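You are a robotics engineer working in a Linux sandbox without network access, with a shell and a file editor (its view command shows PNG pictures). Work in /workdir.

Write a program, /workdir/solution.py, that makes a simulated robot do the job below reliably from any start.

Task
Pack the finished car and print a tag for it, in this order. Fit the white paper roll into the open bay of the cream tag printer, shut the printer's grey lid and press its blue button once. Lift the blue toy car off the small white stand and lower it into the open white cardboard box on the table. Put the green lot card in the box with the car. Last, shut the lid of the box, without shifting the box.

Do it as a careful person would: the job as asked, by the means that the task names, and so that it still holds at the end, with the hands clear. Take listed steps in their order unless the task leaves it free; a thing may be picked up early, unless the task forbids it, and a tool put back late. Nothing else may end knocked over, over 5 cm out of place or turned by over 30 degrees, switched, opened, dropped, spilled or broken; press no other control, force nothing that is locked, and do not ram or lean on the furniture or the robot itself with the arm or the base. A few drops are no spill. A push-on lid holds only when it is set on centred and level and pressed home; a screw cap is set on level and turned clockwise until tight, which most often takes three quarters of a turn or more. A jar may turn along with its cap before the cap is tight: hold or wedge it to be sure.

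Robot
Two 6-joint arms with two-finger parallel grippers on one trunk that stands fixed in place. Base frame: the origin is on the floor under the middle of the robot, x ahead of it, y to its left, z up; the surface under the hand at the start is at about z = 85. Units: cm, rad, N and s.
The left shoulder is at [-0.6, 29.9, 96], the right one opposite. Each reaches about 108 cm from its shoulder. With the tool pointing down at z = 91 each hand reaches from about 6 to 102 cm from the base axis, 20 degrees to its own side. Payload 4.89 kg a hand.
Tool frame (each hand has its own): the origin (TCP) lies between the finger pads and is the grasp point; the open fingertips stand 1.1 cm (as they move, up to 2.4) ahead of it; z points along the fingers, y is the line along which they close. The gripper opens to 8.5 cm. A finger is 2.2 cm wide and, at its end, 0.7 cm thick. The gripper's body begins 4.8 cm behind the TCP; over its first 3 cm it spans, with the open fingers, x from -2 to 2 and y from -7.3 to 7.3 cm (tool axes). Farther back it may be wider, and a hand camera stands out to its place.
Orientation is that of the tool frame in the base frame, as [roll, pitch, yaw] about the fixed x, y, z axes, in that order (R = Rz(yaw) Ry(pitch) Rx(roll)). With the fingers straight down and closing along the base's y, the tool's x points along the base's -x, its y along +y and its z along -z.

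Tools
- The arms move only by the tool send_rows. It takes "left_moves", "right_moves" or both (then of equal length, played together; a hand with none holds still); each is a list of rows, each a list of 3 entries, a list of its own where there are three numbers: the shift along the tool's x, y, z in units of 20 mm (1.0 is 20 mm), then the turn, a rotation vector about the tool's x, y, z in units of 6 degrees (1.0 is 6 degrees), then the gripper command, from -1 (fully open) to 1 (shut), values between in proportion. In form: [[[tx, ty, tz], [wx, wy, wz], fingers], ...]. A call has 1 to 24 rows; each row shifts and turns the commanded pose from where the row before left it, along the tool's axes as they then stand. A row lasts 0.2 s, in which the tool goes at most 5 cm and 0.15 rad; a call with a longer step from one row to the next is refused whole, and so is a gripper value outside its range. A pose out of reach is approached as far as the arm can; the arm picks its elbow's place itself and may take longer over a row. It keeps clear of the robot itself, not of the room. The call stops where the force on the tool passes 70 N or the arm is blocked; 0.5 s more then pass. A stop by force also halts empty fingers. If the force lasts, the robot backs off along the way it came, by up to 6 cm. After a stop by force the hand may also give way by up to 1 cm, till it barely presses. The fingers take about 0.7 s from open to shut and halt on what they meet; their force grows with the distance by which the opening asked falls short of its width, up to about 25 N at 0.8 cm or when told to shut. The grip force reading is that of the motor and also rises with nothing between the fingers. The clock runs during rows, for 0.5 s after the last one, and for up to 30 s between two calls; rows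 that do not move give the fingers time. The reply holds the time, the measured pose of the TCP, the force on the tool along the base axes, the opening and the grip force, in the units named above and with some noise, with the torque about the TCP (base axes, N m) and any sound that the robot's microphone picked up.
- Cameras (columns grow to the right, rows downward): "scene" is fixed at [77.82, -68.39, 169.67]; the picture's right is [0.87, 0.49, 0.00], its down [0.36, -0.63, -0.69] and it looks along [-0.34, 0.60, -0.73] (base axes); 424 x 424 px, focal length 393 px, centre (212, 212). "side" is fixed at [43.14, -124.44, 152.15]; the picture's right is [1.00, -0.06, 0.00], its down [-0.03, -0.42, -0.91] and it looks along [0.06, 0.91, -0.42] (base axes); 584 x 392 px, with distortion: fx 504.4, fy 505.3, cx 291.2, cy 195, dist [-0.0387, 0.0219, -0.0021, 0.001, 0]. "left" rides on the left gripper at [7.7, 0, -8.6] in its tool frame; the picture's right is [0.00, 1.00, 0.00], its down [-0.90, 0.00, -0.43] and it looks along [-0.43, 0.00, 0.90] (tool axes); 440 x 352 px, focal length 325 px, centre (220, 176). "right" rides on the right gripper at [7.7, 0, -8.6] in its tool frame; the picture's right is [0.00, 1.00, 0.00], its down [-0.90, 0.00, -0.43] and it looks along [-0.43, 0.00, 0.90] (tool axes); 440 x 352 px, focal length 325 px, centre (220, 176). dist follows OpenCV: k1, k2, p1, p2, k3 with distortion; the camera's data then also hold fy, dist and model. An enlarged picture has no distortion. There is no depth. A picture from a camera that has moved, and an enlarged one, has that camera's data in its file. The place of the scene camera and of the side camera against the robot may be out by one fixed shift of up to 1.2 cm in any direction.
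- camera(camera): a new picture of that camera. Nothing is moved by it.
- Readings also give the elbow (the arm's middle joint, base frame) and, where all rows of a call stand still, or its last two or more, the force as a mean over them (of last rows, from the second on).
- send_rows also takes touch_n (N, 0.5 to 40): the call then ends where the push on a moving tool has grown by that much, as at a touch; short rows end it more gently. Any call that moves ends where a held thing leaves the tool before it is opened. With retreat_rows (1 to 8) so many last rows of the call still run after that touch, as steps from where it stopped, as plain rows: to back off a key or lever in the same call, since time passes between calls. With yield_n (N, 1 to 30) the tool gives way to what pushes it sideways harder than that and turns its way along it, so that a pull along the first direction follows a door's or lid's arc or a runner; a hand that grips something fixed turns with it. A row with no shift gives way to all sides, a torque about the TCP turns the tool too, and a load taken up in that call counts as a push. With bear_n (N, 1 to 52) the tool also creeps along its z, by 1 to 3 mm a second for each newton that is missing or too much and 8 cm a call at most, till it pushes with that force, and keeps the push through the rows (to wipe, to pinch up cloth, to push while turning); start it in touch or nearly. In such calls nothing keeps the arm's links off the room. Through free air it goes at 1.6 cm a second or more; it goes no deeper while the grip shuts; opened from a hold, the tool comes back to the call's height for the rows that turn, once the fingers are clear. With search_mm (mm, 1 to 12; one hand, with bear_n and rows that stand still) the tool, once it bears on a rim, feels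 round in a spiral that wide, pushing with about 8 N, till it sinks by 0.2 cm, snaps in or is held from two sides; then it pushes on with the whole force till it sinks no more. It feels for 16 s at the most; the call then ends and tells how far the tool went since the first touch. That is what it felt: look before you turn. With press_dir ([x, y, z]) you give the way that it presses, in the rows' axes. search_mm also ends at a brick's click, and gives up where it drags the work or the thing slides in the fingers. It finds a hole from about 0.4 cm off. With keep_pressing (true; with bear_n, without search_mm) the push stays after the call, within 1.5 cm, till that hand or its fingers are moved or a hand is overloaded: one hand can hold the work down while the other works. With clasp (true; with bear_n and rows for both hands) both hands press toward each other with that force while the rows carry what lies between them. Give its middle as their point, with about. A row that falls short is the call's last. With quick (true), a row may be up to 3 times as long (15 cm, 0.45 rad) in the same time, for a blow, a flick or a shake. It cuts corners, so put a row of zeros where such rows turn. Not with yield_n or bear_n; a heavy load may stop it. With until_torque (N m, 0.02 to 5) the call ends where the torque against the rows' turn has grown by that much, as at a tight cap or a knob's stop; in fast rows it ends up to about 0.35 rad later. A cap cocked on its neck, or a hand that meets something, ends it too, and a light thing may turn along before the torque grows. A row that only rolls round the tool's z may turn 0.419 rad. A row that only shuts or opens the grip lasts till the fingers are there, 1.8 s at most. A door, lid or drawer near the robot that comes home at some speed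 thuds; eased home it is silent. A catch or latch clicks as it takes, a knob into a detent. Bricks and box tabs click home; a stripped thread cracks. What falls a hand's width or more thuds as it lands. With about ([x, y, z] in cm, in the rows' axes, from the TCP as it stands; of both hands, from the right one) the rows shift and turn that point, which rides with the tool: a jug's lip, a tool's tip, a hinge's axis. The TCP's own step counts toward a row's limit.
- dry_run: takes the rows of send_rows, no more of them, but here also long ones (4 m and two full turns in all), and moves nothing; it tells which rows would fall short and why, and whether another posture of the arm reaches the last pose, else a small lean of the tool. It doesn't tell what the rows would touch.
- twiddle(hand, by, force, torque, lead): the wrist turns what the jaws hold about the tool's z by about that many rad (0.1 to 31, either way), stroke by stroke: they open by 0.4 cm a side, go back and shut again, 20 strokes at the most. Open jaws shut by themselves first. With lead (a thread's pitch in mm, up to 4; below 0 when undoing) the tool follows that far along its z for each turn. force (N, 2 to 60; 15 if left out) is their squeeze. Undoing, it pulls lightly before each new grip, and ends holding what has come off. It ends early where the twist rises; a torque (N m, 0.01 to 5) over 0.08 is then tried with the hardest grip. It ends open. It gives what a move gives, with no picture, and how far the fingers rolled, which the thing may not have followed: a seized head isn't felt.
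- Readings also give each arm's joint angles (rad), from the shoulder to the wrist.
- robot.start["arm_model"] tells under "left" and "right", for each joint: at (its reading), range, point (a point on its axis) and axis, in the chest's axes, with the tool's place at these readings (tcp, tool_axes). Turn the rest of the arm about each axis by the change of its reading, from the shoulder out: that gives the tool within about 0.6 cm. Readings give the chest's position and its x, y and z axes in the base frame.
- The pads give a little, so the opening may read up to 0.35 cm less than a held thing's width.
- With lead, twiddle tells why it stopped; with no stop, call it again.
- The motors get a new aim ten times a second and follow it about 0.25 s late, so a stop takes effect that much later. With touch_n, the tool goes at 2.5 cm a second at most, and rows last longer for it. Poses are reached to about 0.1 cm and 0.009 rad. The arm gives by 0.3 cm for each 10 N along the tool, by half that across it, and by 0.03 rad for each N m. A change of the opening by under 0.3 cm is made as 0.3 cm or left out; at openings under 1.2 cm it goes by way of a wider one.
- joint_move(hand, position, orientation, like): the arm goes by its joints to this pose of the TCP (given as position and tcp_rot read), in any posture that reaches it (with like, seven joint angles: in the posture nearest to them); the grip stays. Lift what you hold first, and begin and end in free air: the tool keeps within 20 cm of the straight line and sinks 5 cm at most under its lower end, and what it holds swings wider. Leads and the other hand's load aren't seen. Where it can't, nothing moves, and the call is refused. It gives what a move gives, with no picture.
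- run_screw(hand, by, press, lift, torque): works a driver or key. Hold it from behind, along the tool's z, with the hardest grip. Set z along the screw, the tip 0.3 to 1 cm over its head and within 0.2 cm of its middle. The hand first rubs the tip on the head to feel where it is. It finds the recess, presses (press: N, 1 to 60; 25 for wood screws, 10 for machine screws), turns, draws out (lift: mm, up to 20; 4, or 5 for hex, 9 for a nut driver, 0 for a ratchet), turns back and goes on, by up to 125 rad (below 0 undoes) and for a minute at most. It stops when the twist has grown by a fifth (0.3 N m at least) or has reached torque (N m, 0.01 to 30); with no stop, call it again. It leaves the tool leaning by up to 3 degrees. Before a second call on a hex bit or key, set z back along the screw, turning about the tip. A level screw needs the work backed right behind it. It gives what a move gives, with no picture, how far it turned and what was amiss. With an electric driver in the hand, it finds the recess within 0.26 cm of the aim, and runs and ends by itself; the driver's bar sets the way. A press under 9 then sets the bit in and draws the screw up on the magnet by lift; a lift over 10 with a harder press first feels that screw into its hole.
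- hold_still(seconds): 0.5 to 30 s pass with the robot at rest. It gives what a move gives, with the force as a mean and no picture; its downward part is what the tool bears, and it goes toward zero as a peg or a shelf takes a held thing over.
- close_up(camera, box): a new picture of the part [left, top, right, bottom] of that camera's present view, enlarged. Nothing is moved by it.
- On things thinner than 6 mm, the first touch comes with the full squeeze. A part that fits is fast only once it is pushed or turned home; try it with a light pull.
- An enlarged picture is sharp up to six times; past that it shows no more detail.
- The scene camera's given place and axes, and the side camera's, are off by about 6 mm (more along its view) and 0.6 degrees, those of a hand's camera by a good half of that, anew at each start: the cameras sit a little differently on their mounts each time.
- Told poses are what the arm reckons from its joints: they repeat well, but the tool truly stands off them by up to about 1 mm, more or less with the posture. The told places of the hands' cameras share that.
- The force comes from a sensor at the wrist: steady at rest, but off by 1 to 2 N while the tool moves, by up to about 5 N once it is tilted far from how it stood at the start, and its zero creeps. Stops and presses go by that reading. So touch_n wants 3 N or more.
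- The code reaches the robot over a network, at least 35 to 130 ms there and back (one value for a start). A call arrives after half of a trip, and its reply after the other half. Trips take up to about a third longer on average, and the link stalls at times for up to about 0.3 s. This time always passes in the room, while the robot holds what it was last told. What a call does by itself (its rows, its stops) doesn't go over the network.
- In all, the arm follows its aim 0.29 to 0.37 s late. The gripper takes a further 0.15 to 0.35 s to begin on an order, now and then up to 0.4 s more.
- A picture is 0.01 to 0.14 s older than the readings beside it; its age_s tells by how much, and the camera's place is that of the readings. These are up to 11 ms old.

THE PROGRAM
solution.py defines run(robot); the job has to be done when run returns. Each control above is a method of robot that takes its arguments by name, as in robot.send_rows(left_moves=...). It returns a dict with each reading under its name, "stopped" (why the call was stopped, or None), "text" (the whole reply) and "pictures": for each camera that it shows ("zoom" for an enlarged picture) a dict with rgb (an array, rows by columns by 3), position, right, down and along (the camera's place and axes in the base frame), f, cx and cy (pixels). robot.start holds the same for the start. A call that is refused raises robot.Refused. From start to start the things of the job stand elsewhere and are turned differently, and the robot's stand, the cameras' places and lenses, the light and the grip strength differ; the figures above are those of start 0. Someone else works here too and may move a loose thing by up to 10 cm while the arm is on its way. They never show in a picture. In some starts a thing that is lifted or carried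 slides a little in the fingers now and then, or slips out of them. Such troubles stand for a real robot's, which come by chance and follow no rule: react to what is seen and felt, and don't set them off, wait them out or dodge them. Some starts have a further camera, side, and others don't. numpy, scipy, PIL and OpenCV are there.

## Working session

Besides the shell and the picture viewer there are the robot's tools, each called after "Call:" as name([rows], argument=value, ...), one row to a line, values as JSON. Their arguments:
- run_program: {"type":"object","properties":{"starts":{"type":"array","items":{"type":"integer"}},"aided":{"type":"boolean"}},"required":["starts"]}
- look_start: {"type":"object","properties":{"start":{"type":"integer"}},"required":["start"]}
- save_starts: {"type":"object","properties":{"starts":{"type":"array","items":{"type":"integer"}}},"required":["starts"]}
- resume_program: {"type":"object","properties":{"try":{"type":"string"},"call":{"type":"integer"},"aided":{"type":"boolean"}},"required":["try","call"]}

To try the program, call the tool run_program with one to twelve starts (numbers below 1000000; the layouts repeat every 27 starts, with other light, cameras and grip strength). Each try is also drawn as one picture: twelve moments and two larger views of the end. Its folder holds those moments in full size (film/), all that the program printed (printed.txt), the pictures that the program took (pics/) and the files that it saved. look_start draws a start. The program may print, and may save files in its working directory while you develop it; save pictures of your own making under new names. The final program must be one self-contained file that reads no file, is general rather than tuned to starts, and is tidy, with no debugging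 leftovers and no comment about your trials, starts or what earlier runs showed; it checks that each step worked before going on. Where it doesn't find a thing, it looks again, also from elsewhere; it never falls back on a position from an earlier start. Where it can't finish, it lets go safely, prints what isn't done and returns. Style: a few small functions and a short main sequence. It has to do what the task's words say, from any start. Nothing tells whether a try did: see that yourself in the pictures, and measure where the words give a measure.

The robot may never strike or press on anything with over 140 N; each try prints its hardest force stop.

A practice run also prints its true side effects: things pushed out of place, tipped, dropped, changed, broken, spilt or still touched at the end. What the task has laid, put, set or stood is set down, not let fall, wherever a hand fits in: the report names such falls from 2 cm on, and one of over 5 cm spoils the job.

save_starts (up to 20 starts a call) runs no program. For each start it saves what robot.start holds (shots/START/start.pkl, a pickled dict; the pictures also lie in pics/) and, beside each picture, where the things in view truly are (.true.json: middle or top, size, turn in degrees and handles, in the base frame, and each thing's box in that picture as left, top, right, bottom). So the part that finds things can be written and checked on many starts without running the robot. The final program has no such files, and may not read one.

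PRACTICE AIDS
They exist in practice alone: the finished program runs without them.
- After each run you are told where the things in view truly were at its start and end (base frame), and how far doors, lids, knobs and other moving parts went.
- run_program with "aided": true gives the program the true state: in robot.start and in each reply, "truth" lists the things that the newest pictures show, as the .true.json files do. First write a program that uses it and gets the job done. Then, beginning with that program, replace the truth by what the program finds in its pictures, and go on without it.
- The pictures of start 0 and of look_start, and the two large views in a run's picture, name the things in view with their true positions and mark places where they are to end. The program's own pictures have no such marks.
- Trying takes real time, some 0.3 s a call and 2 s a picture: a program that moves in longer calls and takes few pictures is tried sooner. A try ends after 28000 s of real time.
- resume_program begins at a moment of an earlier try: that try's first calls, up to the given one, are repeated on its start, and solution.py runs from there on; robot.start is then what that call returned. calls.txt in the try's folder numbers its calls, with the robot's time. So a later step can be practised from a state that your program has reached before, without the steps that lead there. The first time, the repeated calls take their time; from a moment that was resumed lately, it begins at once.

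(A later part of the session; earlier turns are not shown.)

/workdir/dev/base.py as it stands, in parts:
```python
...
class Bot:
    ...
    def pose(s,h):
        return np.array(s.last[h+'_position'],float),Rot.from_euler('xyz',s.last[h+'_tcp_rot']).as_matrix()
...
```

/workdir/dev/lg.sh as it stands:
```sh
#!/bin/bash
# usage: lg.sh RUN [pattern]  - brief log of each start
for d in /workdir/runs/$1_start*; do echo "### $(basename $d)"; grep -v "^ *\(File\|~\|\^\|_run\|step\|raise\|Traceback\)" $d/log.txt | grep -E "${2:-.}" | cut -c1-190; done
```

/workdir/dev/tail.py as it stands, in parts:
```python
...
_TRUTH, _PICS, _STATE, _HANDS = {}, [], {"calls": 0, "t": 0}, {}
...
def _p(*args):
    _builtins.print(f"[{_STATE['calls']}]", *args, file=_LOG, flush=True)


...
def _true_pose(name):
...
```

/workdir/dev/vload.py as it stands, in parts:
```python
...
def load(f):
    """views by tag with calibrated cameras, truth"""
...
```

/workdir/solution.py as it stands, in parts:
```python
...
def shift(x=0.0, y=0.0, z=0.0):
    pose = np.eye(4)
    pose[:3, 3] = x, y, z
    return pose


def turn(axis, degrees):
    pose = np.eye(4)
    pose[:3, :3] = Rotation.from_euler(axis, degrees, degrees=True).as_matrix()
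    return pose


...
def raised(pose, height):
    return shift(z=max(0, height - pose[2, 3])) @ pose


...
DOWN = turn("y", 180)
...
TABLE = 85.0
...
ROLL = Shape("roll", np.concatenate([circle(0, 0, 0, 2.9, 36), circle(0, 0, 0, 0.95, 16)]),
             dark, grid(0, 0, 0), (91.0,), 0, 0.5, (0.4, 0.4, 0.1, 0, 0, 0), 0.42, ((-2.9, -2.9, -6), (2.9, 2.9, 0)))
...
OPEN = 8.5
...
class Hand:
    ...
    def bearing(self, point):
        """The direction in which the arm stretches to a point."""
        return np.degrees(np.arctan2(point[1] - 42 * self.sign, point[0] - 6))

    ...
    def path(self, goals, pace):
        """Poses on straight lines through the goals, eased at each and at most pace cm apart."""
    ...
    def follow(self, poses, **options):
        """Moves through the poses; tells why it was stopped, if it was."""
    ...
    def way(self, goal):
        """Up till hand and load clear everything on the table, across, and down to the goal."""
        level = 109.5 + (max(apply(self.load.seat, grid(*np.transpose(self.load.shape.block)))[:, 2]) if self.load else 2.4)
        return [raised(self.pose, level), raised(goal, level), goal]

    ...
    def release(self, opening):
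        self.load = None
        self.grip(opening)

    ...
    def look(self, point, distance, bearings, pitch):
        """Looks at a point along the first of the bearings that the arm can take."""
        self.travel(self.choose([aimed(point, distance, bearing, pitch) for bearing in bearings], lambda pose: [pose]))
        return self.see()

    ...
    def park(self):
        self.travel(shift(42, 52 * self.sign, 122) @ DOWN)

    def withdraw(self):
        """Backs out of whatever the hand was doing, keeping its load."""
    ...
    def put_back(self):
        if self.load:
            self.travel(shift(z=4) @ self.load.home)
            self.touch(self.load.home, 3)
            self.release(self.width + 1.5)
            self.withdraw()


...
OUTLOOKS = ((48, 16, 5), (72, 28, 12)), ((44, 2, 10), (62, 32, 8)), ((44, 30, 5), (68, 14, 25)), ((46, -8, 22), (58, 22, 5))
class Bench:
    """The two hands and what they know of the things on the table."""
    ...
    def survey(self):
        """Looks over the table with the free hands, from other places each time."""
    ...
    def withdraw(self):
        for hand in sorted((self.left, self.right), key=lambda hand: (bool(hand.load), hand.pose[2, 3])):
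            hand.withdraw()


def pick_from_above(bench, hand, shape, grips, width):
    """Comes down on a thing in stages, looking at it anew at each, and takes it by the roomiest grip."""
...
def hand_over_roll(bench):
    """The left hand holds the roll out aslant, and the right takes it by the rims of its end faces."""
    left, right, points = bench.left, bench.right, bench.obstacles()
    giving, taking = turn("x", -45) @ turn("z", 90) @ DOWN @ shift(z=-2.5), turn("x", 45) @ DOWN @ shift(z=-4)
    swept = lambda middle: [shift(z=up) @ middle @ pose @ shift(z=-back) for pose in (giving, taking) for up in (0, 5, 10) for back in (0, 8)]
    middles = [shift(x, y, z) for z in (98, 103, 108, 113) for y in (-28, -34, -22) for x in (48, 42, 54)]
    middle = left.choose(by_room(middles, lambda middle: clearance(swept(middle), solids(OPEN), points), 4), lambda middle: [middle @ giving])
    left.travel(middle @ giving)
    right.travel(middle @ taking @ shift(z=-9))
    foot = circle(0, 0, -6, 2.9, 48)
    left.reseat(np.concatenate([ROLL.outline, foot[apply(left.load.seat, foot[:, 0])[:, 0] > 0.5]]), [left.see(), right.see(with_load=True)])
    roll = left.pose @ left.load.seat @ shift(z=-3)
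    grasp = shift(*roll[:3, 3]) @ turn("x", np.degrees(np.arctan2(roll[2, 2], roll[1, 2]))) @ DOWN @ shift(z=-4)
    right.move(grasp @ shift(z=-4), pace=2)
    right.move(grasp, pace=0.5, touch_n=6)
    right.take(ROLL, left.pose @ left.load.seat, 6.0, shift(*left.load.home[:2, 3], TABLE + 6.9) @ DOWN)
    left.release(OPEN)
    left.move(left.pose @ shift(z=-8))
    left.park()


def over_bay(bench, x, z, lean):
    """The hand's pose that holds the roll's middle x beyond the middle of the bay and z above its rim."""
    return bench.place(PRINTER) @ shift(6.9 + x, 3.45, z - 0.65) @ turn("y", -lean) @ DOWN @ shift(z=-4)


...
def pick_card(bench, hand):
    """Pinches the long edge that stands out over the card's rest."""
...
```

```bash
cd /workdir && cat > dev/exp_card.py <<'E'


def _run(robot):
    bench = Bench(robot); _HANDS.update(left=bench.left, right=bench.right)
    left, right = bench.left, bench.right
    bench.survey()
    def slow(hand, goal):
        P = hand.path([goal], 3.0)
        for k in range(0, len(P), 4): hand.follow(P[k:k + 4])
    hand = right
    try:
        for k in range(5):
            pick_card(bench, right); base = raised(hand.pose, 116)
            slow(hand, base); _p("lifted", _STATE["t"])
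            slow(hand, shift(y=25) @ base); slow(hand, base); _p("carried", _STATE["t"])
            hand.load = hand.load._replace(home=shift(x=0.6) @ hand.load.home)
            hand.put_back()
    except Mishap as m:
        _p("Mishap", m); hand.withdraw(); bench.survey()
E
cat src/*.py dev/tail.py dev/exp_card.py > solution.py
```

```text
(no output)
```

Call:
run_program(starts=[7,8,15,17], aided=true)

```text
start 7: the program ran to its end; ended at 286 s after 138 calls; force stops 0; side effects: none; picture: runs/020_start7/film.png
truly, at the start (base frame, cm): tag roll middle [40.2, -6.4, 88.0], turned -14.0 degrees; printer lid middle [89.1, -25.5, 98.4], turned to 80.0 degrees (shut 0.0, open 105.0); print button middle [77.5, -28.9, 93.5], slid to -0.0 (shut 0.0, open 0.3); toy car middle [58.7, 34.2, 91.5], turned -35.0 degrees; toy box middle [44.4, 10.7, 89.3], turned 92.0 degrees; lot card middle [39.0, -37.0, 91.7], turned -90.0 degrees; box lid middle [37.8, 10.5, 99.8], turned to 100.0 degrees (shut 0.0, open 150.0); direction switch middle [61.6, -11.5, 103.9], slid to -0.5 (shut -0.5, open 0.5); bonnet screw middle [56.8, 31.5, 92.3], turned -35.0 degrees; car roof middle [59.7, 35.6, 94.1], turned -35.0 degrees; cordless screwdriver middle [63.5, -11.5, 97.5], turned -90.0 degrees; roof screw middle [60.1, 36.2, 94.2], turned -35.0 degrees; front right wheel middle [52.9, 32.3, 89.7], turned to 0.0 degrees (shut 0.0, open 360.0); tape measure middle [39.0, -37.0, 88.3], turned -90.0 degrees; spare wheel middle [55.7, -25.3, 86.0], turned -47.0 degrees; parts tray middle [57.5, -24.5, 86.8], turned -88.0 degrees
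truly, at the end (base frame, cm): tag roll middle [40.2, -6.4, 88.0], turned -14.0 degrees; printer lid middle [89.1, -25.5, 98.4], turned to 80.0 degrees (shut 0.0, open 105.0); print button middle [77.5, -28.9, 93.5], slid to -0.0 (shut 0.0, open 0.3); toy car middle [58.7, 34.2, 91.5], turned -35.0 degrees; toy box middle [44.4, 10.7, 89.3], turned 92.0 degrees; lot card middle [40.3, -23.2, 85.0], turned -90.0 degrees; box lid middle [37.8, 10.5, 99.8], turned to 100.0 degrees (shut 0.0, open 150.0); roof screw middle [60.1, 36.2, 94.2], turned -35.0 degrees; car roof middle [59.7, 35.6, 94.1], turned -35.0 degrees; tape measure middle [39.0, -37.0, 88.3], turned -90.0 degrees; bench scale tare button middle [54.9, -54.0, 86.9], slid to -0.0 (shut 0.0, open 0.2); rear right wheel middle [58.6, 40.5, 89.7], turned to 0.0 degrees (shut 0.0, open 360.0); bonnet screw middle [56.8, 31.5, 92.3], turned -35.0 degrees; front right wheel middle [52.9, 32.3, 89.7], turned to 0.0 degrees (shut 0.0, open 360.0); bench scale middle [63.5, -48.5, 85.9], turned -90.0 degrees; rear left wheel middle [64.6, 36.3, 89.7], turned to 0.0 degrees (shut 0.0, open 360.0)
truly, parts that move: printer lid turns from 0 (shut) to 105 (open) degrees: 80 at the start, 80 to 80 on the way, 80 at the end; print button slides from 0 (shut) to 3 (open) mm: -0 at the start, -0 to -0 on the way, -0 at the end; box lid turns from 0 (shut) to 150 (open) degrees: 100 at the start, 100 to 100 on the way, 100 at the end; direction switch slides from -5 (shut) to 5 (open) mm: -5 at the start, -5 to -5 on the way, -5 at the end; front right wheel turns from 0 (shut) to 360 (open) degrees: 0 at the start, 0 to 0 on the way, 0 at the end; rear right wheel turns from 0 (shut) to 360 (open) degrees: 0 at the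 start, 0 to 0 on the way, 0 at the end; rear left wheel turns from 0 (shut) to 360 (open) degrees: 0 at the start, 0 to 0 on the way, 0 at the end; front left wheel turns from 0 (shut) to 360 (open) degrees: 0 at the start, 0 to 0 on the way, 0 at the end

start 8: the program ran to its end; ended at 359 s after 171 calls; force stops 0; side effects: none; picture: runs/020_start8/film.png
truly, at the start (base frame, cm): tag roll middle [38.3, -10.6, 88.0], turned -14.0 degrees; printer lid middle [89.1, -25.5, 98.4], turned to 80.0 degrees (shut 0.0, open 105.0); print button middle [77.5, -28.9, 93.5], slid to -0.0 (shut 0.0, open 0.3); toy car middle [58.7, 34.2, 91.5], turned -35.0 degrees; toy box middle [34.4, 14.5, 89.3], turned -89.0 degrees; lot card middle [38.9, -37.0, 91.7], turned -90.0 degrees; box lid middle [41.0, 14.6, 99.8], turned to 100.0 degrees (shut 0.0, open 150.0); direction switch middle [61.5, -11.5, 103.9], slid to -0.5 (shut -0.5, open 0.5); cordless screwdriver middle [63.5, -11.5, 97.5], turned -90.0 degrees; bonnet screw middle [56.8, 31.5, 92.3], turned -35.0 degrees; car roof middle [59.7, 35.6, 94.1], turned -35.0 degrees; front right wheel middle [52.9, 32.3, 89.7], turned to 0.0 degrees (shut 0.0, open 360.0); roof screw middle [60.1, 36.2, 94.2], turned -35.0 degrees; front left wheel middle [58.9, 28.1, 89.7], turned to 0.0 degrees (shut 0.0, open 360.0); tape measure middle [39.0, -37.0, 88.3], turned -90.0 degrees; car roof middle [56.0, 16.4, 85.3], turned -80.0 degrees
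truly, at the end (base frame, cm): tag roll middle [38.3, -10.6, 88.0], turned -14.0 degrees; printer lid middle [89.1, -25.5, 98.4], turned to 80.0 degrees (shut 0.0, open 105.0); toy car middle [58.7, 34.2, 91.5], turned -35.0 degrees; toy box middle [34.4, 14.5, 89.3], turned -89.0 degrees; lot card middle [39.4, -26.7, 85.0], turned -90.0 degrees; box lid middle [41.0, 14.6, 99.8], turned to 100.0 degrees (shut 0.0, open 150.0); roof screw middle [60.1, 36.2, 94.2], turned -35.0 degrees; car roof middle [59.7, 35.6, 94.1], turned -35.0 degrees; tape measure middle [39.0, -37.0, 88.3], turned -90.0 degrees; bench scale tare button middle [54.9, -54.0, 86.9], slid to -0.0 (shut 0.0, open 0.2); bonnet screw middle [56.8, 31.5, 92.3], turned -35.0 degrees; bench scale middle [63.5, -48.5, 85.9], turned -90.0 degrees; rear left wheel middle [64.6, 36.3, 89.7], turned to 0.0 degrees (shut 0.0, open 360.0); front left wheel middle [58.9, 28.1, 89.7], turned to 0.0 degrees (shut 0.0, open 360.0)
truly, parts that move: printer lid turns from 0 (shut) to 105 (open) degrees: 80 at the start, 80 to 80 on the way, 80 at the end; print button slides from 0 (shut) to 3 (open) mm: -0 at the start, -0 to -0 on the way, -0 at the end; box lid turns from 0 (shut) to 150 (open) degrees: 100 at the start, 100 to 100 on the way, 100 at the end; direction switch slides from -5 (shut) to 5 (open) mm: -5 at the start, -5 to -5 on the way, -5 at the end; front right wheel turns from 0 (shut) to 360 (open) degrees: 0 at the start, 0 to 0 on the way, 0 at the end; front left wheel turns from 0 (shut) to 360 (open) degrees: 0 at the start, 0 to 0 on the way, 0 at the end; rear left wheel turns from 0 (shut) to 360 (open) degrees: 0 at the start, 0 to 0 on the way, 0 at the end; bench scale tare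 button slides from 0 (shut) to 2 (open) mm: -0 at the start, -0 to -0 on the way, -0 at the end

start 15: the program ran to its end; ended at 300 s after 153 calls; force stops 1, the hardest at 98 N; side effects: none; picture: runs/020_start15/film.png
truly, at the start (base frame, cm): tag roll middle [47.4, -8.5, 88.0], turned 156.0 degrees; printer lid middle [94.1, -20.5, 98.4], turned to 80.0 degrees (shut 0.0, open 105.0); print button middle [82.5, -23.9, 93.5], slid to -0.0 (shut 0.0, open 0.3); toy car middle [63.7, 39.2, 91.5], turned -35.0 degrees; toy box middle [46.4, 22.1, 89.3], turned -89.0 degrees; lot card middle [43.9, -32.0, 91.7], turned -90.0 degrees; box lid middle [53.0, 22.2, 99.8], turned to 100.0 degrees (shut 0.0, open 150.0); direction switch middle [66.5, -6.5, 103.9], slid to -0.5 (shut -0.5, open 0.5); cordless screwdriver middle [68.5, -6.5, 97.5], turned -90.0 degrees; tape measure middle [44.0, -32.0, 88.3], turned -90.0 degrees; car roof middle [61.0, 21.4, 85.3], turned -80.0 degrees; start button middle [66.9, 11.5, 88.7], slid to -0.0 (shut 0.0, open 0.3); spare wheel middle [60.8, -16.5, 86.0], turned -82.0 degrees; spare screw middle [58.0, -5.6, 85.8], turned -130.0 degrees; parts tray middle [58.2, -5.0, 86.2], turned -92.0 degrees; spare wheel middle [60.7, -20.3, 86.0], turned -47.0 degrees
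truly, at the end (base frame, cm): tag roll middle [47.4, -8.5, 88.0], turned 156.0 degrees; printer lid middle [94.1, -20.5, 98.4], turned to 80.0 degrees (shut 0.0, open 105.0); print button middle [82.5, -23.9, 93.5], slid to -0.0 (shut 0.0, open 0.3); toy car middle [63.7, 39.2, 91.5], turned -35.0 degrees; toy box middle [46.4, 22.1, 89.3], turned -89.0 degrees; lot card middle [44.2, -21.6, 85.0], turned -90.0 degrees; box lid middle [53.0, 22.2, 99.8], turned to 100.0 degrees (shut 0.0, open 150.0); direction switch middle [66.5, -6.5, 103.9], slid to -0.5 (shut -0.5, open 0.5); cordless screwdriver middle [68.5, -6.5, 97.5], turned -90.0 degrees; spare wheel middle [62.2, -20.3, 86.0], turned -47.0 degrees; parts tray middle [64.0, -19.5, 86.8], turned -88.0 degrees; tape measure middle [44.0, -32.0, 88.3], turned -90.0 degrees; spare screw middle [58.0, -5.6, 85.8], turned -130.0 degrees; parts tray middle [58.2, -5.0, 86.2], turned -92.0 degrees; spare screw middle [59.4, -3.8, 85.8], turned 15.0 degrees; spare screw middle [58.0, -3.8, 85.9], turned -55.0 degrees
truly, parts that move: printer lid turns from 0 (shut) to 105 (open) degrees: 80 at the start, 80 to 80 on the way, 80 at the end; print button slides from 0 (shut) to 3 (open) mm: -0 at the start, -0 to -0 on the way, -0 at the end; box lid turns from 0 (shut) to 150 (open) degrees: 100 at the start, 100 to 100 on the way, 100 at the end; direction switch slides from -5 (shut) to 5 (open) mm: -5 at the start, -5 to -5 on the way, -5 at the end; start button slides from 0 (shut) to 3 (open) mm: -0 at the start, -0 to -0 on the way, -0 at the end; front right wheel turns from 0 (shut) to 360 (open) degrees: 0 at the start, 0 to 0 on the way, 0 at the end; rear right wheel turns from 0 (shut) to 360 (open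) degrees: 0 at the start, 0 to 0 on the way, 0 at the end; bench scale tare button slides from 0 (shut) to 2 (open) mm: -0 at the start, -0 to -0 on the way, -0 at the end
EXC 153 <run_path>.Mishap: the right hand didn't get through: out of reach

start 17: the program ran to its end; ended at 327 s after 168 calls; force stops 1, the hardest at 98 N; side effects: none; picture: runs/020_start17/film.png
truly, at the start (base frame, cm): tag roll middle [48.0, -8.7, 88.0], turned 62.0 degrees; printer lid middle [94.1, -25.5, 98.4], turned to 80.0 degrees (shut 0.0, open 105.0); print button middle [82.5, -28.9, 93.5], slid to -0.0 (shut 0.0, open 0.3); toy car middle [63.7, 34.2, 91.5], turned -35.0 degrees; toy box middle [43.7, 9.8, 89.3], turned -6.0 degrees; lot card middle [44.0, -37.0, 91.7], turned -90.0 degrees; box lid middle [44.3, 16.4, 99.8], turned to 100.0 degrees (shut 0.0, open 150.0); tape measure middle [44.0, -37.0, 88.3], turned -90.0 degrees; cordless screwdriver middle [68.5, -11.5, 97.5], turned -90.0 degrees; spare wheel middle [60.7, -25.3, 86.0], turned -47.0 degrees; parts tray middle [62.5, -24.5, 86.8], turned -88.0 degrees; spare wheel middle [60.8, -21.5, 86.0], turned -82.0 degrees; start button middle [66.9, 6.5, 88.7], slid to -0.0 (shut 0.0, open 0.3); bonnet screw middle [61.8, 31.5, 92.3], turned -35.0 degrees; car roof middle [61.0, 16.5, 85.3], turned -80.0 degrees; spare wheel middle [64.1, -27.2, 86.0], turned -71.0 degrees
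truly, at the end (base frame, cm): tag roll middle [48.0, -8.7, 88.0], turned 62.0 degrees; printer lid middle [94.1, -25.5, 98.4], turned to 80.0 degrees (shut 0.0, open 105.0); print button middle [82.5, -28.9, 93.5], slid to -0.0 (shut 0.0, open 0.3); toy car middle [63.7, 34.2, 91.5], turned -35.0 degrees; toy box middle [43.7, 9.8, 89.3], turned -6.0 degrees; lot card middle [44.3, -26.6, 85.0], turned -90.0 degrees; box lid middle [44.3, 16.4, 99.8], turned to 100.0 degrees (shut 0.0, open 150.0); tape measure middle [44.0, -37.0, 88.3], turned -90.0 degrees; car roof middle [64.7, 35.6, 94.1], turned -35.0 degrees; bench scale tare button middle [59.9, -54.0, 86.9], slid to -0.0 (shut 0.0, open 0.2); rear right wheel middle [63.6, 40.5, 89.7], turned to 0.0 degrees (shut 0.0, open 360.0); front right wheel middle [57.9, 32.3, 89.7], turned to 0.0 degrees (shut 0.0, open 360.0); bench scale middle [68.5, -48.5, 85.9], turned -90.0 degrees
truly, parts that move: printer lid turns from 0 (shut) to 105 (open) degrees: 80 at the start, 80 to 80 on the way, 80 at the end; print button slides from 0 (shut) to 3 (open) mm: -0 at the start, -0 to -0 on the way, -0 at the end; box lid turns from 0 (shut) to 150 (open) degrees: 100 at the start, 100 to 100 on the way, 100 at the end; start button slides from 0 (shut) to 3 (open) mm: -0 at the start, -0 to -0 on the way, -0 at the end; front left wheel turns from 0 (shut) to 360 (open) degrees: 0 at the start, 0 to 0 on the way, 0 at the end; rear right wheel turns from 0 (shut) to 360 (open) degrees: 0 at the start, 0 to 0 on the way, 0 at the end; front right wheel turns from 0 (shut) to 360 (open) degrees: 0 at the start, 0 to 0 on the way, 0 at the end; direction switch slides from -5 (shut) to 5 (open) mm: -5 at the start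, -5 to -5 on the way, -5 at the end
```

```bash
cd /workdir && dev/lg.sh 020 "SEAT|left the tool|PRINT|TRUTH|lifted|carried|Mishap|stopped=stop" | grep -v "TRUTH lot card.*9[12]\.[0-9]\]" | cut -c1-210 | head -90
```

```text
### 020_start15
[29] t=48.8 SEAT lot card right [ 0.04 -0.02  5.14] z 102.3 tilt 21 w 0.05 
[31] lifted 51.4
[39] carried 62.2
[60] t=112.1 SEAT lot card right [ 0.11 -0.11  5.21] z 102.3 tilt 20 w 0.05 
[62] lifted 114.9
[70] carried 125.6
[91] t=175.3 SEAT lot card right [ 0.1  -0.06  5.03] z 102.3 tilt 21 w 0.05 
[93] lifted 178.1
[101] carried 188.8
[122] t=238.5 SEAT lot card right [ 0.21 -0.13  5.23] z 102.3 tilt 22 w 0.05 
[124] lifted 241.3
[132] carried 252.2
[137] t=262.9 TRUTH lot card [44.2, -21.6, 85.0] by 11.8 yaw -90.0 tilt 0 now None
[149] t=293.3 send_rows stopped=stopped in row 14 (right hand): the force on the tool passed its limit at 98 N (the readings are from after the stop) [] w=8.53,3.4
[149] Mishap the right hand didn't get through: stopped in row 14 (right hand): the force on the tool passed its limit at 98 N (the readings are from after the stop); the commanded pose is n
    _p("Mishap", m); hand.withdraw(); bench.survey()
<run_path>.Mishap: the right hand didn't get through: out of reach
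### 020_start17
[29] t=48.1 SEAT lot card right [0.2  0.06 4.8 ] z 102.3 tilt 20 w 0.04 
[31] lifted 50.8
[39] carried 61.1
[60] t=110.0 SEAT lot card right [0.23 0.   4.92] z 102.2 tilt 20 w 0.04 
[62] lifted 112.7
[70] carried 123.0
[91] t=172.2 SEAT lot card right [ 0.22 -0.03  4.86] z 102.3 tilt 20 w 0.04 
[93] lifted 174.9
[101] carried 185.2
[122] t=234.1 SEAT lot card right [ 0.17 -0.01  4.97] z 102.2 tilt 21 w 0.04 
[124] lifted 236.8
[132] carried 247.1
[134] t=253.5 send_rows stopped=stopped in row 13 (right hand): TOUCH [] w=8.53,0.04
[137] t=258.3 TRUTH lot card [44.3, -26.6, 85.0] by 12.0 yaw -90.0 tilt 0 now None
[149] t=288.3 send_rows stopped=stopped in row 13 (right hand): the force on the tool passed its limit at 98 N (the readings are from after the stop) [] w=8.53,3.57
[149] Mishap the right hand didn't get through: stopped in row 13 (right hand): the force on the tool passed its limit at 98 N (the readings are from after the stop); the commanded pose is n
### 020_start7
[29] t=51.8 SEAT lot card right [0.23 0.06 5.21] z 102.4 tilt 21 w 0.04 
[31] lifted 54.6
[39] carried 66.2
[60] t=118.3 SEAT lot card right [0.2  0.11 5.04] z 102.3 tilt 20 w 0.04 
[62] lifted 121.1
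[70] carried 132.7
[91] t=185.0 SEAT lot card right [0.24 0.06 5.12] z 102.2 tilt 22 w 0.04 
[93] lifted 188.0
[101] carried 199.6
[106] t=211.2 TRUTH lot card [39.1, -29.2, 88.0] by 8.0 yaw -89.0 tilt 28 now None
[118] t=243.6 TRUTH lot card [40.3, -23.2, 85.0] by 6.8 yaw -90.0 tilt 0 now None
[119] Mishap the card has moved
### 020_start8
[29] t=52.0 SEAT lot card right [-0.15 -0.02  4.83] z 102.0 tilt 21 w 0.04 
[31] lifted 55.0
[39] carried 66.9
[60] t=118.6 SEAT lot card right [-0.13 -0.03  4.75] z 102.1 tilt 21 w 0.04 
[62] lifted 121.7
[70] carried 133.7
[72] t=140.4 send_rows stopped=stopped in row 12 (right hand): TOUCH [] w=8.53,0.04
[91] t=185.5 SEAT lot card right [-0.13  0.04  4.69] z 102.0 tilt 21 w 0.04 
[93] lifted 188.6
[101] carried 200.4
[103] t=207.0 send_rows stopped=stopped in row 13 (right hand): TOUCH [] w=8.53,0.04
[122] t=252.9 SEAT lot card right [-0.14  0.01  4.78] z 102.0 tilt 21 w 0.04 
[124] lifted 256.0
[132] carried 267.9
[153] t=320.6 SEAT lot card right [-0.09 -0.02  4.83] z 102.1 tilt 22 w 0.04 
[155] lifted 323.7
[163] carried 335.5
[165] t=342.3 send_rows stopped=stopped in row 13 (right hand): TOUCH [] w=8.53,0.04
[168] t=347.2 TRUTH lot card [39.4, -26.7, 85.0] by 11.9 yaw -90.0 tilt 0 now None
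```

```bash
cd /workdir && cat > dev/exp_roll.py <<'E'


STEPS = STEPS[:3]
E
cat src/*.py dev/tail.py dev/exp_roll.py | sed 's/DOWN @ shift(z=-4)/DOWN @ shift(z=-2.8)/' > solution.py; grep -n "z=-2.8" solution.py | cut -c1-150
```

```text
577:    giving, taking = turn("x", -45) @ turn("z", 90) @ DOWN @ shift(z=-2.5), turn("x", 45) @ DOWN @ shift(z=-2.8)
586:    grasp = shift(*roll[:3, 3]) @ turn("x", np.degrees(np.arctan2(roll[2, 2], roll[1, 2]))) @ DOWN @ shift(z=-2.8)
597:    return bench.place(PRINTER) @ shift(6.9 + x, 3.45, z - 0.65) @ turn("y", -lean) @ DOWN @ shift(z=-2.8)
```

Call:
run_program(starts=[0], aided=true)

```text
start 0: the program ran to its end; ended at 261 s after 128 calls; force stops 0; side effects: none; picture: runs/021_start0/film.png
truly, at the start (base frame, cm): tag roll middle [44.0, -15.0, 88.0], turned -42.0 degrees; printer roll bay top [84.4, -25.5, 86.4], turned -90.0 degrees; printer lid middle [89.1, -25.5, 98.4], turned to 80.0 degrees (shut 0.0, open 105.0); print button middle [77.5, -28.9, 93.5], slid to -0.0 (shut 0.0, open 0.3); toy car middle [58.7, 34.2, 91.5], turned -35.0 degrees; toy box middle [36.6, 1.7, 89.3], turned -81.0 degrees; lot card middle [39.0, -37.0, 91.7], turned -90.0 degrees; box lid middle [43.1, 2.7, 99.8], turned to 100.0 degrees (shut 0.0, open 150.0); direction switch middle [61.6, -11.5, 103.9], slid to -0.5 (shut -0.5, open 0.5); cordless screwdriver middle [63.5, -11.5, 97.5], turned -90.0 degrees; tape measure middle [39.0, -37.0, 88.3], turned -90.0 degrees; spare wheel middle [55.7, -25.3, 86.0], turned -47.0 degrees; parts tray middle [57.5, -24.5, 86.8], turned -88.0 degrees; spare wheel middle [55.8, -21.5, 86.0], turned -82.0 degrees; spare wheel middle [59.1, -27.2, 86.0],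 turned -71.0 degrees; spare wheel middle [59.3, -23.1, 86.0], turned -58.0 degrees
truly, at the end (base frame, cm): tag roll middle [37.1, -13.6, 87.9], turned 180.0 degrees; printer roll bay top [84.4, -25.5, 86.4], turned -90.0 degrees; printer lid middle [89.1, -25.5, 98.4], turned to 80.0 degrees (shut 0.0, open 105.0); print button middle [77.5, -28.9, 93.5], slid to -0.0 (shut 0.0, open 0.3); toy car middle [58.7, 34.2, 91.5], turned -35.0 degrees; toy box middle [36.6, 1.8, 89.3], turned -82.0 degrees; lot card middle [39.0, -37.0, 91.7], turned -90.0 degrees; box lid middle [43.1, 2.8, 99.8], turned to 100.1 degrees (shut 0.0, open 150.0); roof screw middle [60.1, 36.2, 94.2], turned -35.0 degrees; car roof middle [59.7, 35.6, 94.1], turned -35.0 degrees; tape measure middle [39.0, -37.0, 88.3], turned -90.0 degrees; bench scale tare button middle [54.9, -54.0, 86.9], slid to -0.0 (shut 0.0, open 0.2); bonnet screw middle [56.8, 31.5, 92.3], turned -35.0 degrees; bench scale middle [63.5, -48.5, 85.9], turned -90.0 degrees; rear left wheel middle [64.6, 36.3, 89.7], turned to 0.0 degrees (shut 0.0, open 360.0); front left wheel middle [58.9, 28.1, 89.7], turned to 0.0 degrees (shut 0.0, open 360.0)
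truly, parts that move: printer lid turns from 0 (shut) to 105 (open) degrees: 80 at the start, 80 to 80 on the way, 80 at the end; print button slides from 0 (shut) to 3 (open) mm: -0 at the start, -0 to -0 on the way, -0 at the end; box lid turns from 0 (shut) to 150 (open) degrees: 100 at the start, 100 to 100.1 on the way, 100.1 at the end; direction switch slides from -5 (shut) to 5 (open) mm: -5 at the start, -5 to -5 on the way, -5 at the end; rear left wheel turns from 0 (shut) to 360 (open) degrees: 0 at the start, 0 to 0 on the way, 0 at the end; front left wheel turns from 0 (shut) to 360 (open) degrees: 0 at the start, 0 to 0 on the way, 0 at the end; bench scale tare button slides from 0 (shut) to 2 (open) mm: -0 at the start, -0 to -0 on the way, -0 at the end; lamp switch turns from -12 (shut) to 12 (open) degrees: -12 at the start, -12 to -12 on the way, -12 at the end
22 Trouble: the roll is no longer in sight
72 Trouble: the roll doesn't go into the bay
87 Trouble: the right hand didn't get through: out of reach
100 Trouble: the right hand didn't get through: out of reach
114 Trouble: the printer is no longer in sight
128 Not done: fit the roll into the printer; shut the printer's lid; print the tag
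```

```bash
cd /workdir && sed -n 1,200p runs/021_start0/log.txt | grep -v "find \(printer\|car\|card\|box\|screw\)" | cut -c1-220 | head -60
```

```text
[2] == load_roll t 0.0 cpu 0.6
[16] find roll q 0.77 at [ 44.15 -15.05  91.01] 0 err [ 0.15 -0.05  0.01] 0.0
[16] room 10 of 13 1.56
[20] check (other 0.73) roll q 0.73 at [ 44.02 -15.04  91.  ] 0 err [ 0.02 -0.04  0.  ] 0.0
[21] t=30.0 TRUTH tag roll [37.0, -13.4, 88.0] by 7.2 yaw -44.0 tilt 0 now None
[22] lost roll 0.1270461999453031 0.2932075812266423
[22] PRINT Trouble: the roll is no longer in sight
[31] check (other 0.77) printer q 0.77 at [ 77.49 -28.95  93.92] 0 err [-0.01 -0.05  0.02] 0.0
[31] share pale 0.0
[45] find roll q 0.85 at [ 37.08 -13.51  90.95] 0 err [ 0.08 -0.11 -0.05] 0.0
[45] room 5 of 13 2.17
[49] check (other 0.84) roll q 0.84 at [ 36.96 -13.59  90.92] 0 err [-0.04 -0.19 -0.08] 0.0
[51] check (other 0.74) roll q 0.74 at [ 36.97 -13.55  91.  ] 0 err [-0.03 -0.15 -0.  ] 0.0
[53] room 34 of 36 5.28
[55] t=95.2 SEAT tag roll left [0.17 0.1  2.59] z 112.4 tilt 11 w 5.79 
[60] reseat roll q 0.67 by [ 0.09  0.   -0.  ] pivot -0.0 middle err [ 0.06 -0.04  0.02] tilt 45 true 45
[64] t=115.6 SEAT tag roll right [0.05 0.03 2.85] z 98.0 tilt 45 w 6.0 
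[70] check (other 0.79) printer q 0.79 at [ 77.48 -28.95  93.88] -0 err [-0.02 -0.05 -0.02] -0.1
[72] t=137.6 send_rows stopped=stopped in row 14 (right hand): TOUCH [] w=8.51,6.0
[72] touch short 2.28
[72] PRINT Trouble: the roll doesn't go into the bay
[85] find roll q 0.32 at [97.51  3.33 90.77] 0 err [ 55.41  55.53 -31.43] 0.0
[86] SHORT ['right hand out of reach, approached as far as the arm can: row 24 (row 24: joint 3 at its end (1 is at the shoulder); short by 2.5 cm and 0.052 rad)']
[87] SHORT ['right hand out of reach, approached as far as the arm can: row 1 (row 1: joint 3 at its end (1 is at the shoulder); short by 2.1 cm and 0.052 rad)']
[87] PRINT Trouble: the right hand didn't get through: out of reach
[98] find roll q 0.33 at [75.29 -0.04 86.5 ] 0 err [ 33.19  52.06 -35.6 ] 0.0
[99] SHORT ['right hand out of reach, approached as far as the arm can: row 24 (row 24: joint 3 at its end (1 is at the shoulder); short by 1.7 cm and 0.035 rad)']
[100] SHORT ['right hand out of reach, approached as far as the arm can: row 1 (row 1: joint 3 at its end (1 is at the shoulder); short by 2.0 cm and 0.052 rad)']
[100] PRINT Trouble: the right hand didn't get through: out of reach
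[111] find roll q 0.31 at [26.29  8.7  91.33] 0 err [-15.41  60.5  -30.77] 0.0
[114] lost printer 0.2890589255695195 0.07179567609514509
[114] PRINT Trouble: the printer is no longer in sight
[123] touch short 0.04
[124] t=251.9 TRUTH tag roll [37.1, -13.6, 87.9] by 0.2 yaw 180.0 tilt 90 now None
[128] PRINT Not done: fit the roll into the printer; shut the printer's lid; print the tag
[128] end t 260.7
```

View /workdir/runs/021_start0/film.png

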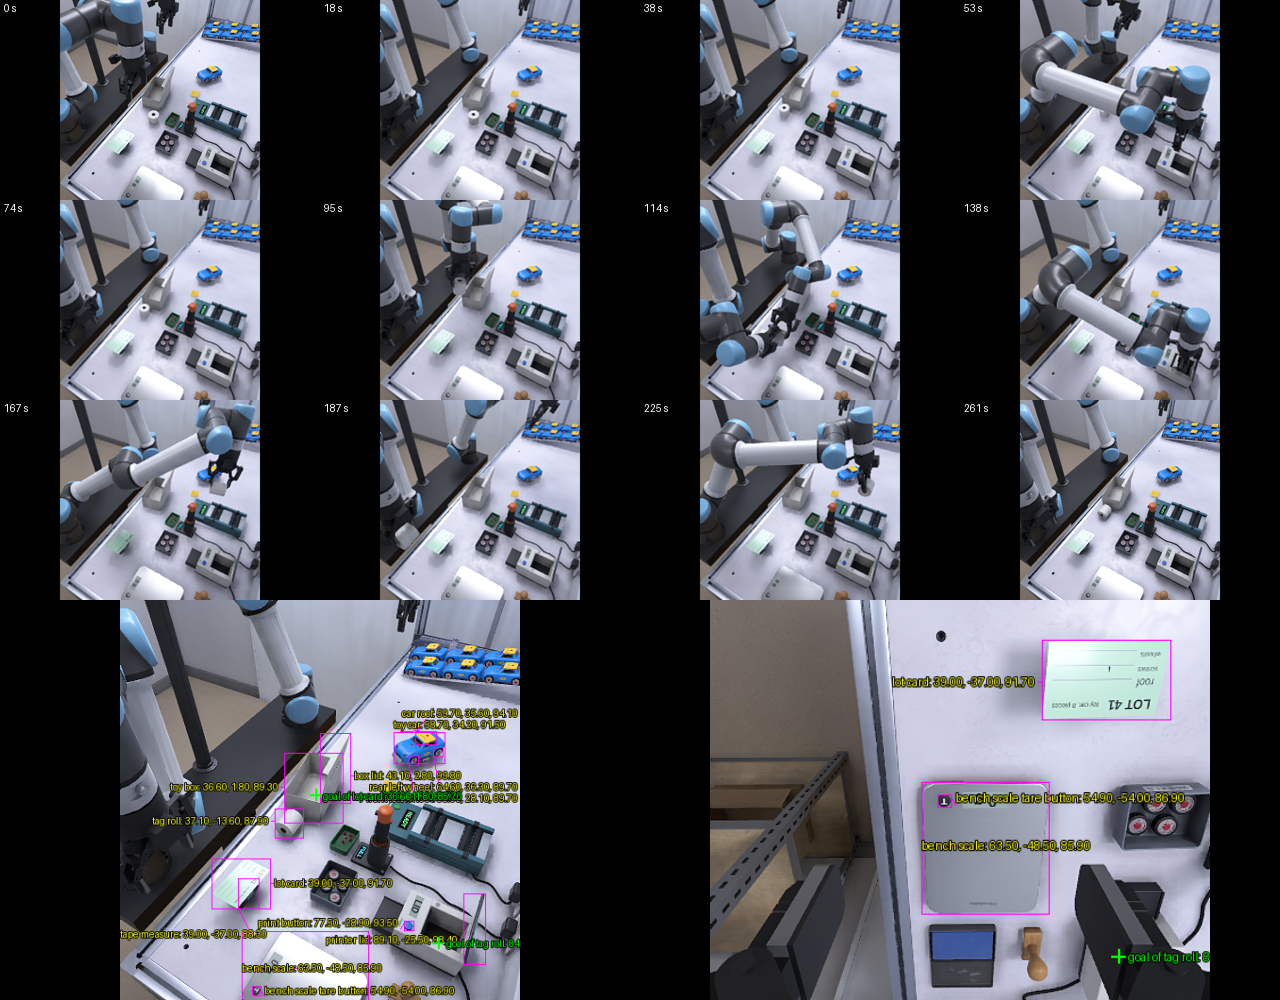

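```bash
cd /workdir && cat > dev/exp_drop.py <<'E'


def _run(robot):
    bench = Bench(robot); _HANDS.update(left=bench.left, right=bench.right)
    left, right = bench.left, bench.right
    f = (hash(tuple(robot.start["left_position"])) % 1000) / 1000
    left.park(); right.park()
    for n in "roll", "printer", "box", "card", "screwdriver":
        if _true_pose(n) is not None: bench.places[n] = _true_pose(n)
    yaws = sorted(range(-90, 100, 15), key=lambda yaw: abs(yaw - 45))
    pick_from_above(bench, left, ROLL, [turn("z", yaw) @ DOWN @ shift(z=0.5) for yaw in yaws], 5.7)
    hand_over_roll(bench)
    P = right.path(right.way(over_bay(bench, -3, 15, 20)), 3.5)
    k = max(1, int(f * len(P)))
    right.follow(P[:k]); _p("drop at", k, len(P), right.pose[:3, 3])
    right.release(OPEN); robot.hold_still(seconds=3); right.park()
    for outlook in OUTLOOKS:
        for hand in left, right:
            for x, y, pitch in outlook:
                point = x, y * hand.sign, TABLE
                hand.look(point, 56, (0, hand.bearing(point)), pitch)
            hand.park()
    t = _TRUTH["tag roll"]; _p("FINAL", t)
    if t["centre"][2] > 80:
        for d in 36, 24:
            for b in 0, 60:
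                try: right.look(t["centre"], d + 8, (b, b + 20, b - 20), 20)
                except Mishap: pass
E
cat src/*.py dev/tail.py dev/exp_drop.py | sed 's/DOWN @ shift(z=-4)/DOWN @ shift(z=-2.8)/' > solution.py
```

```text
(no output)
```

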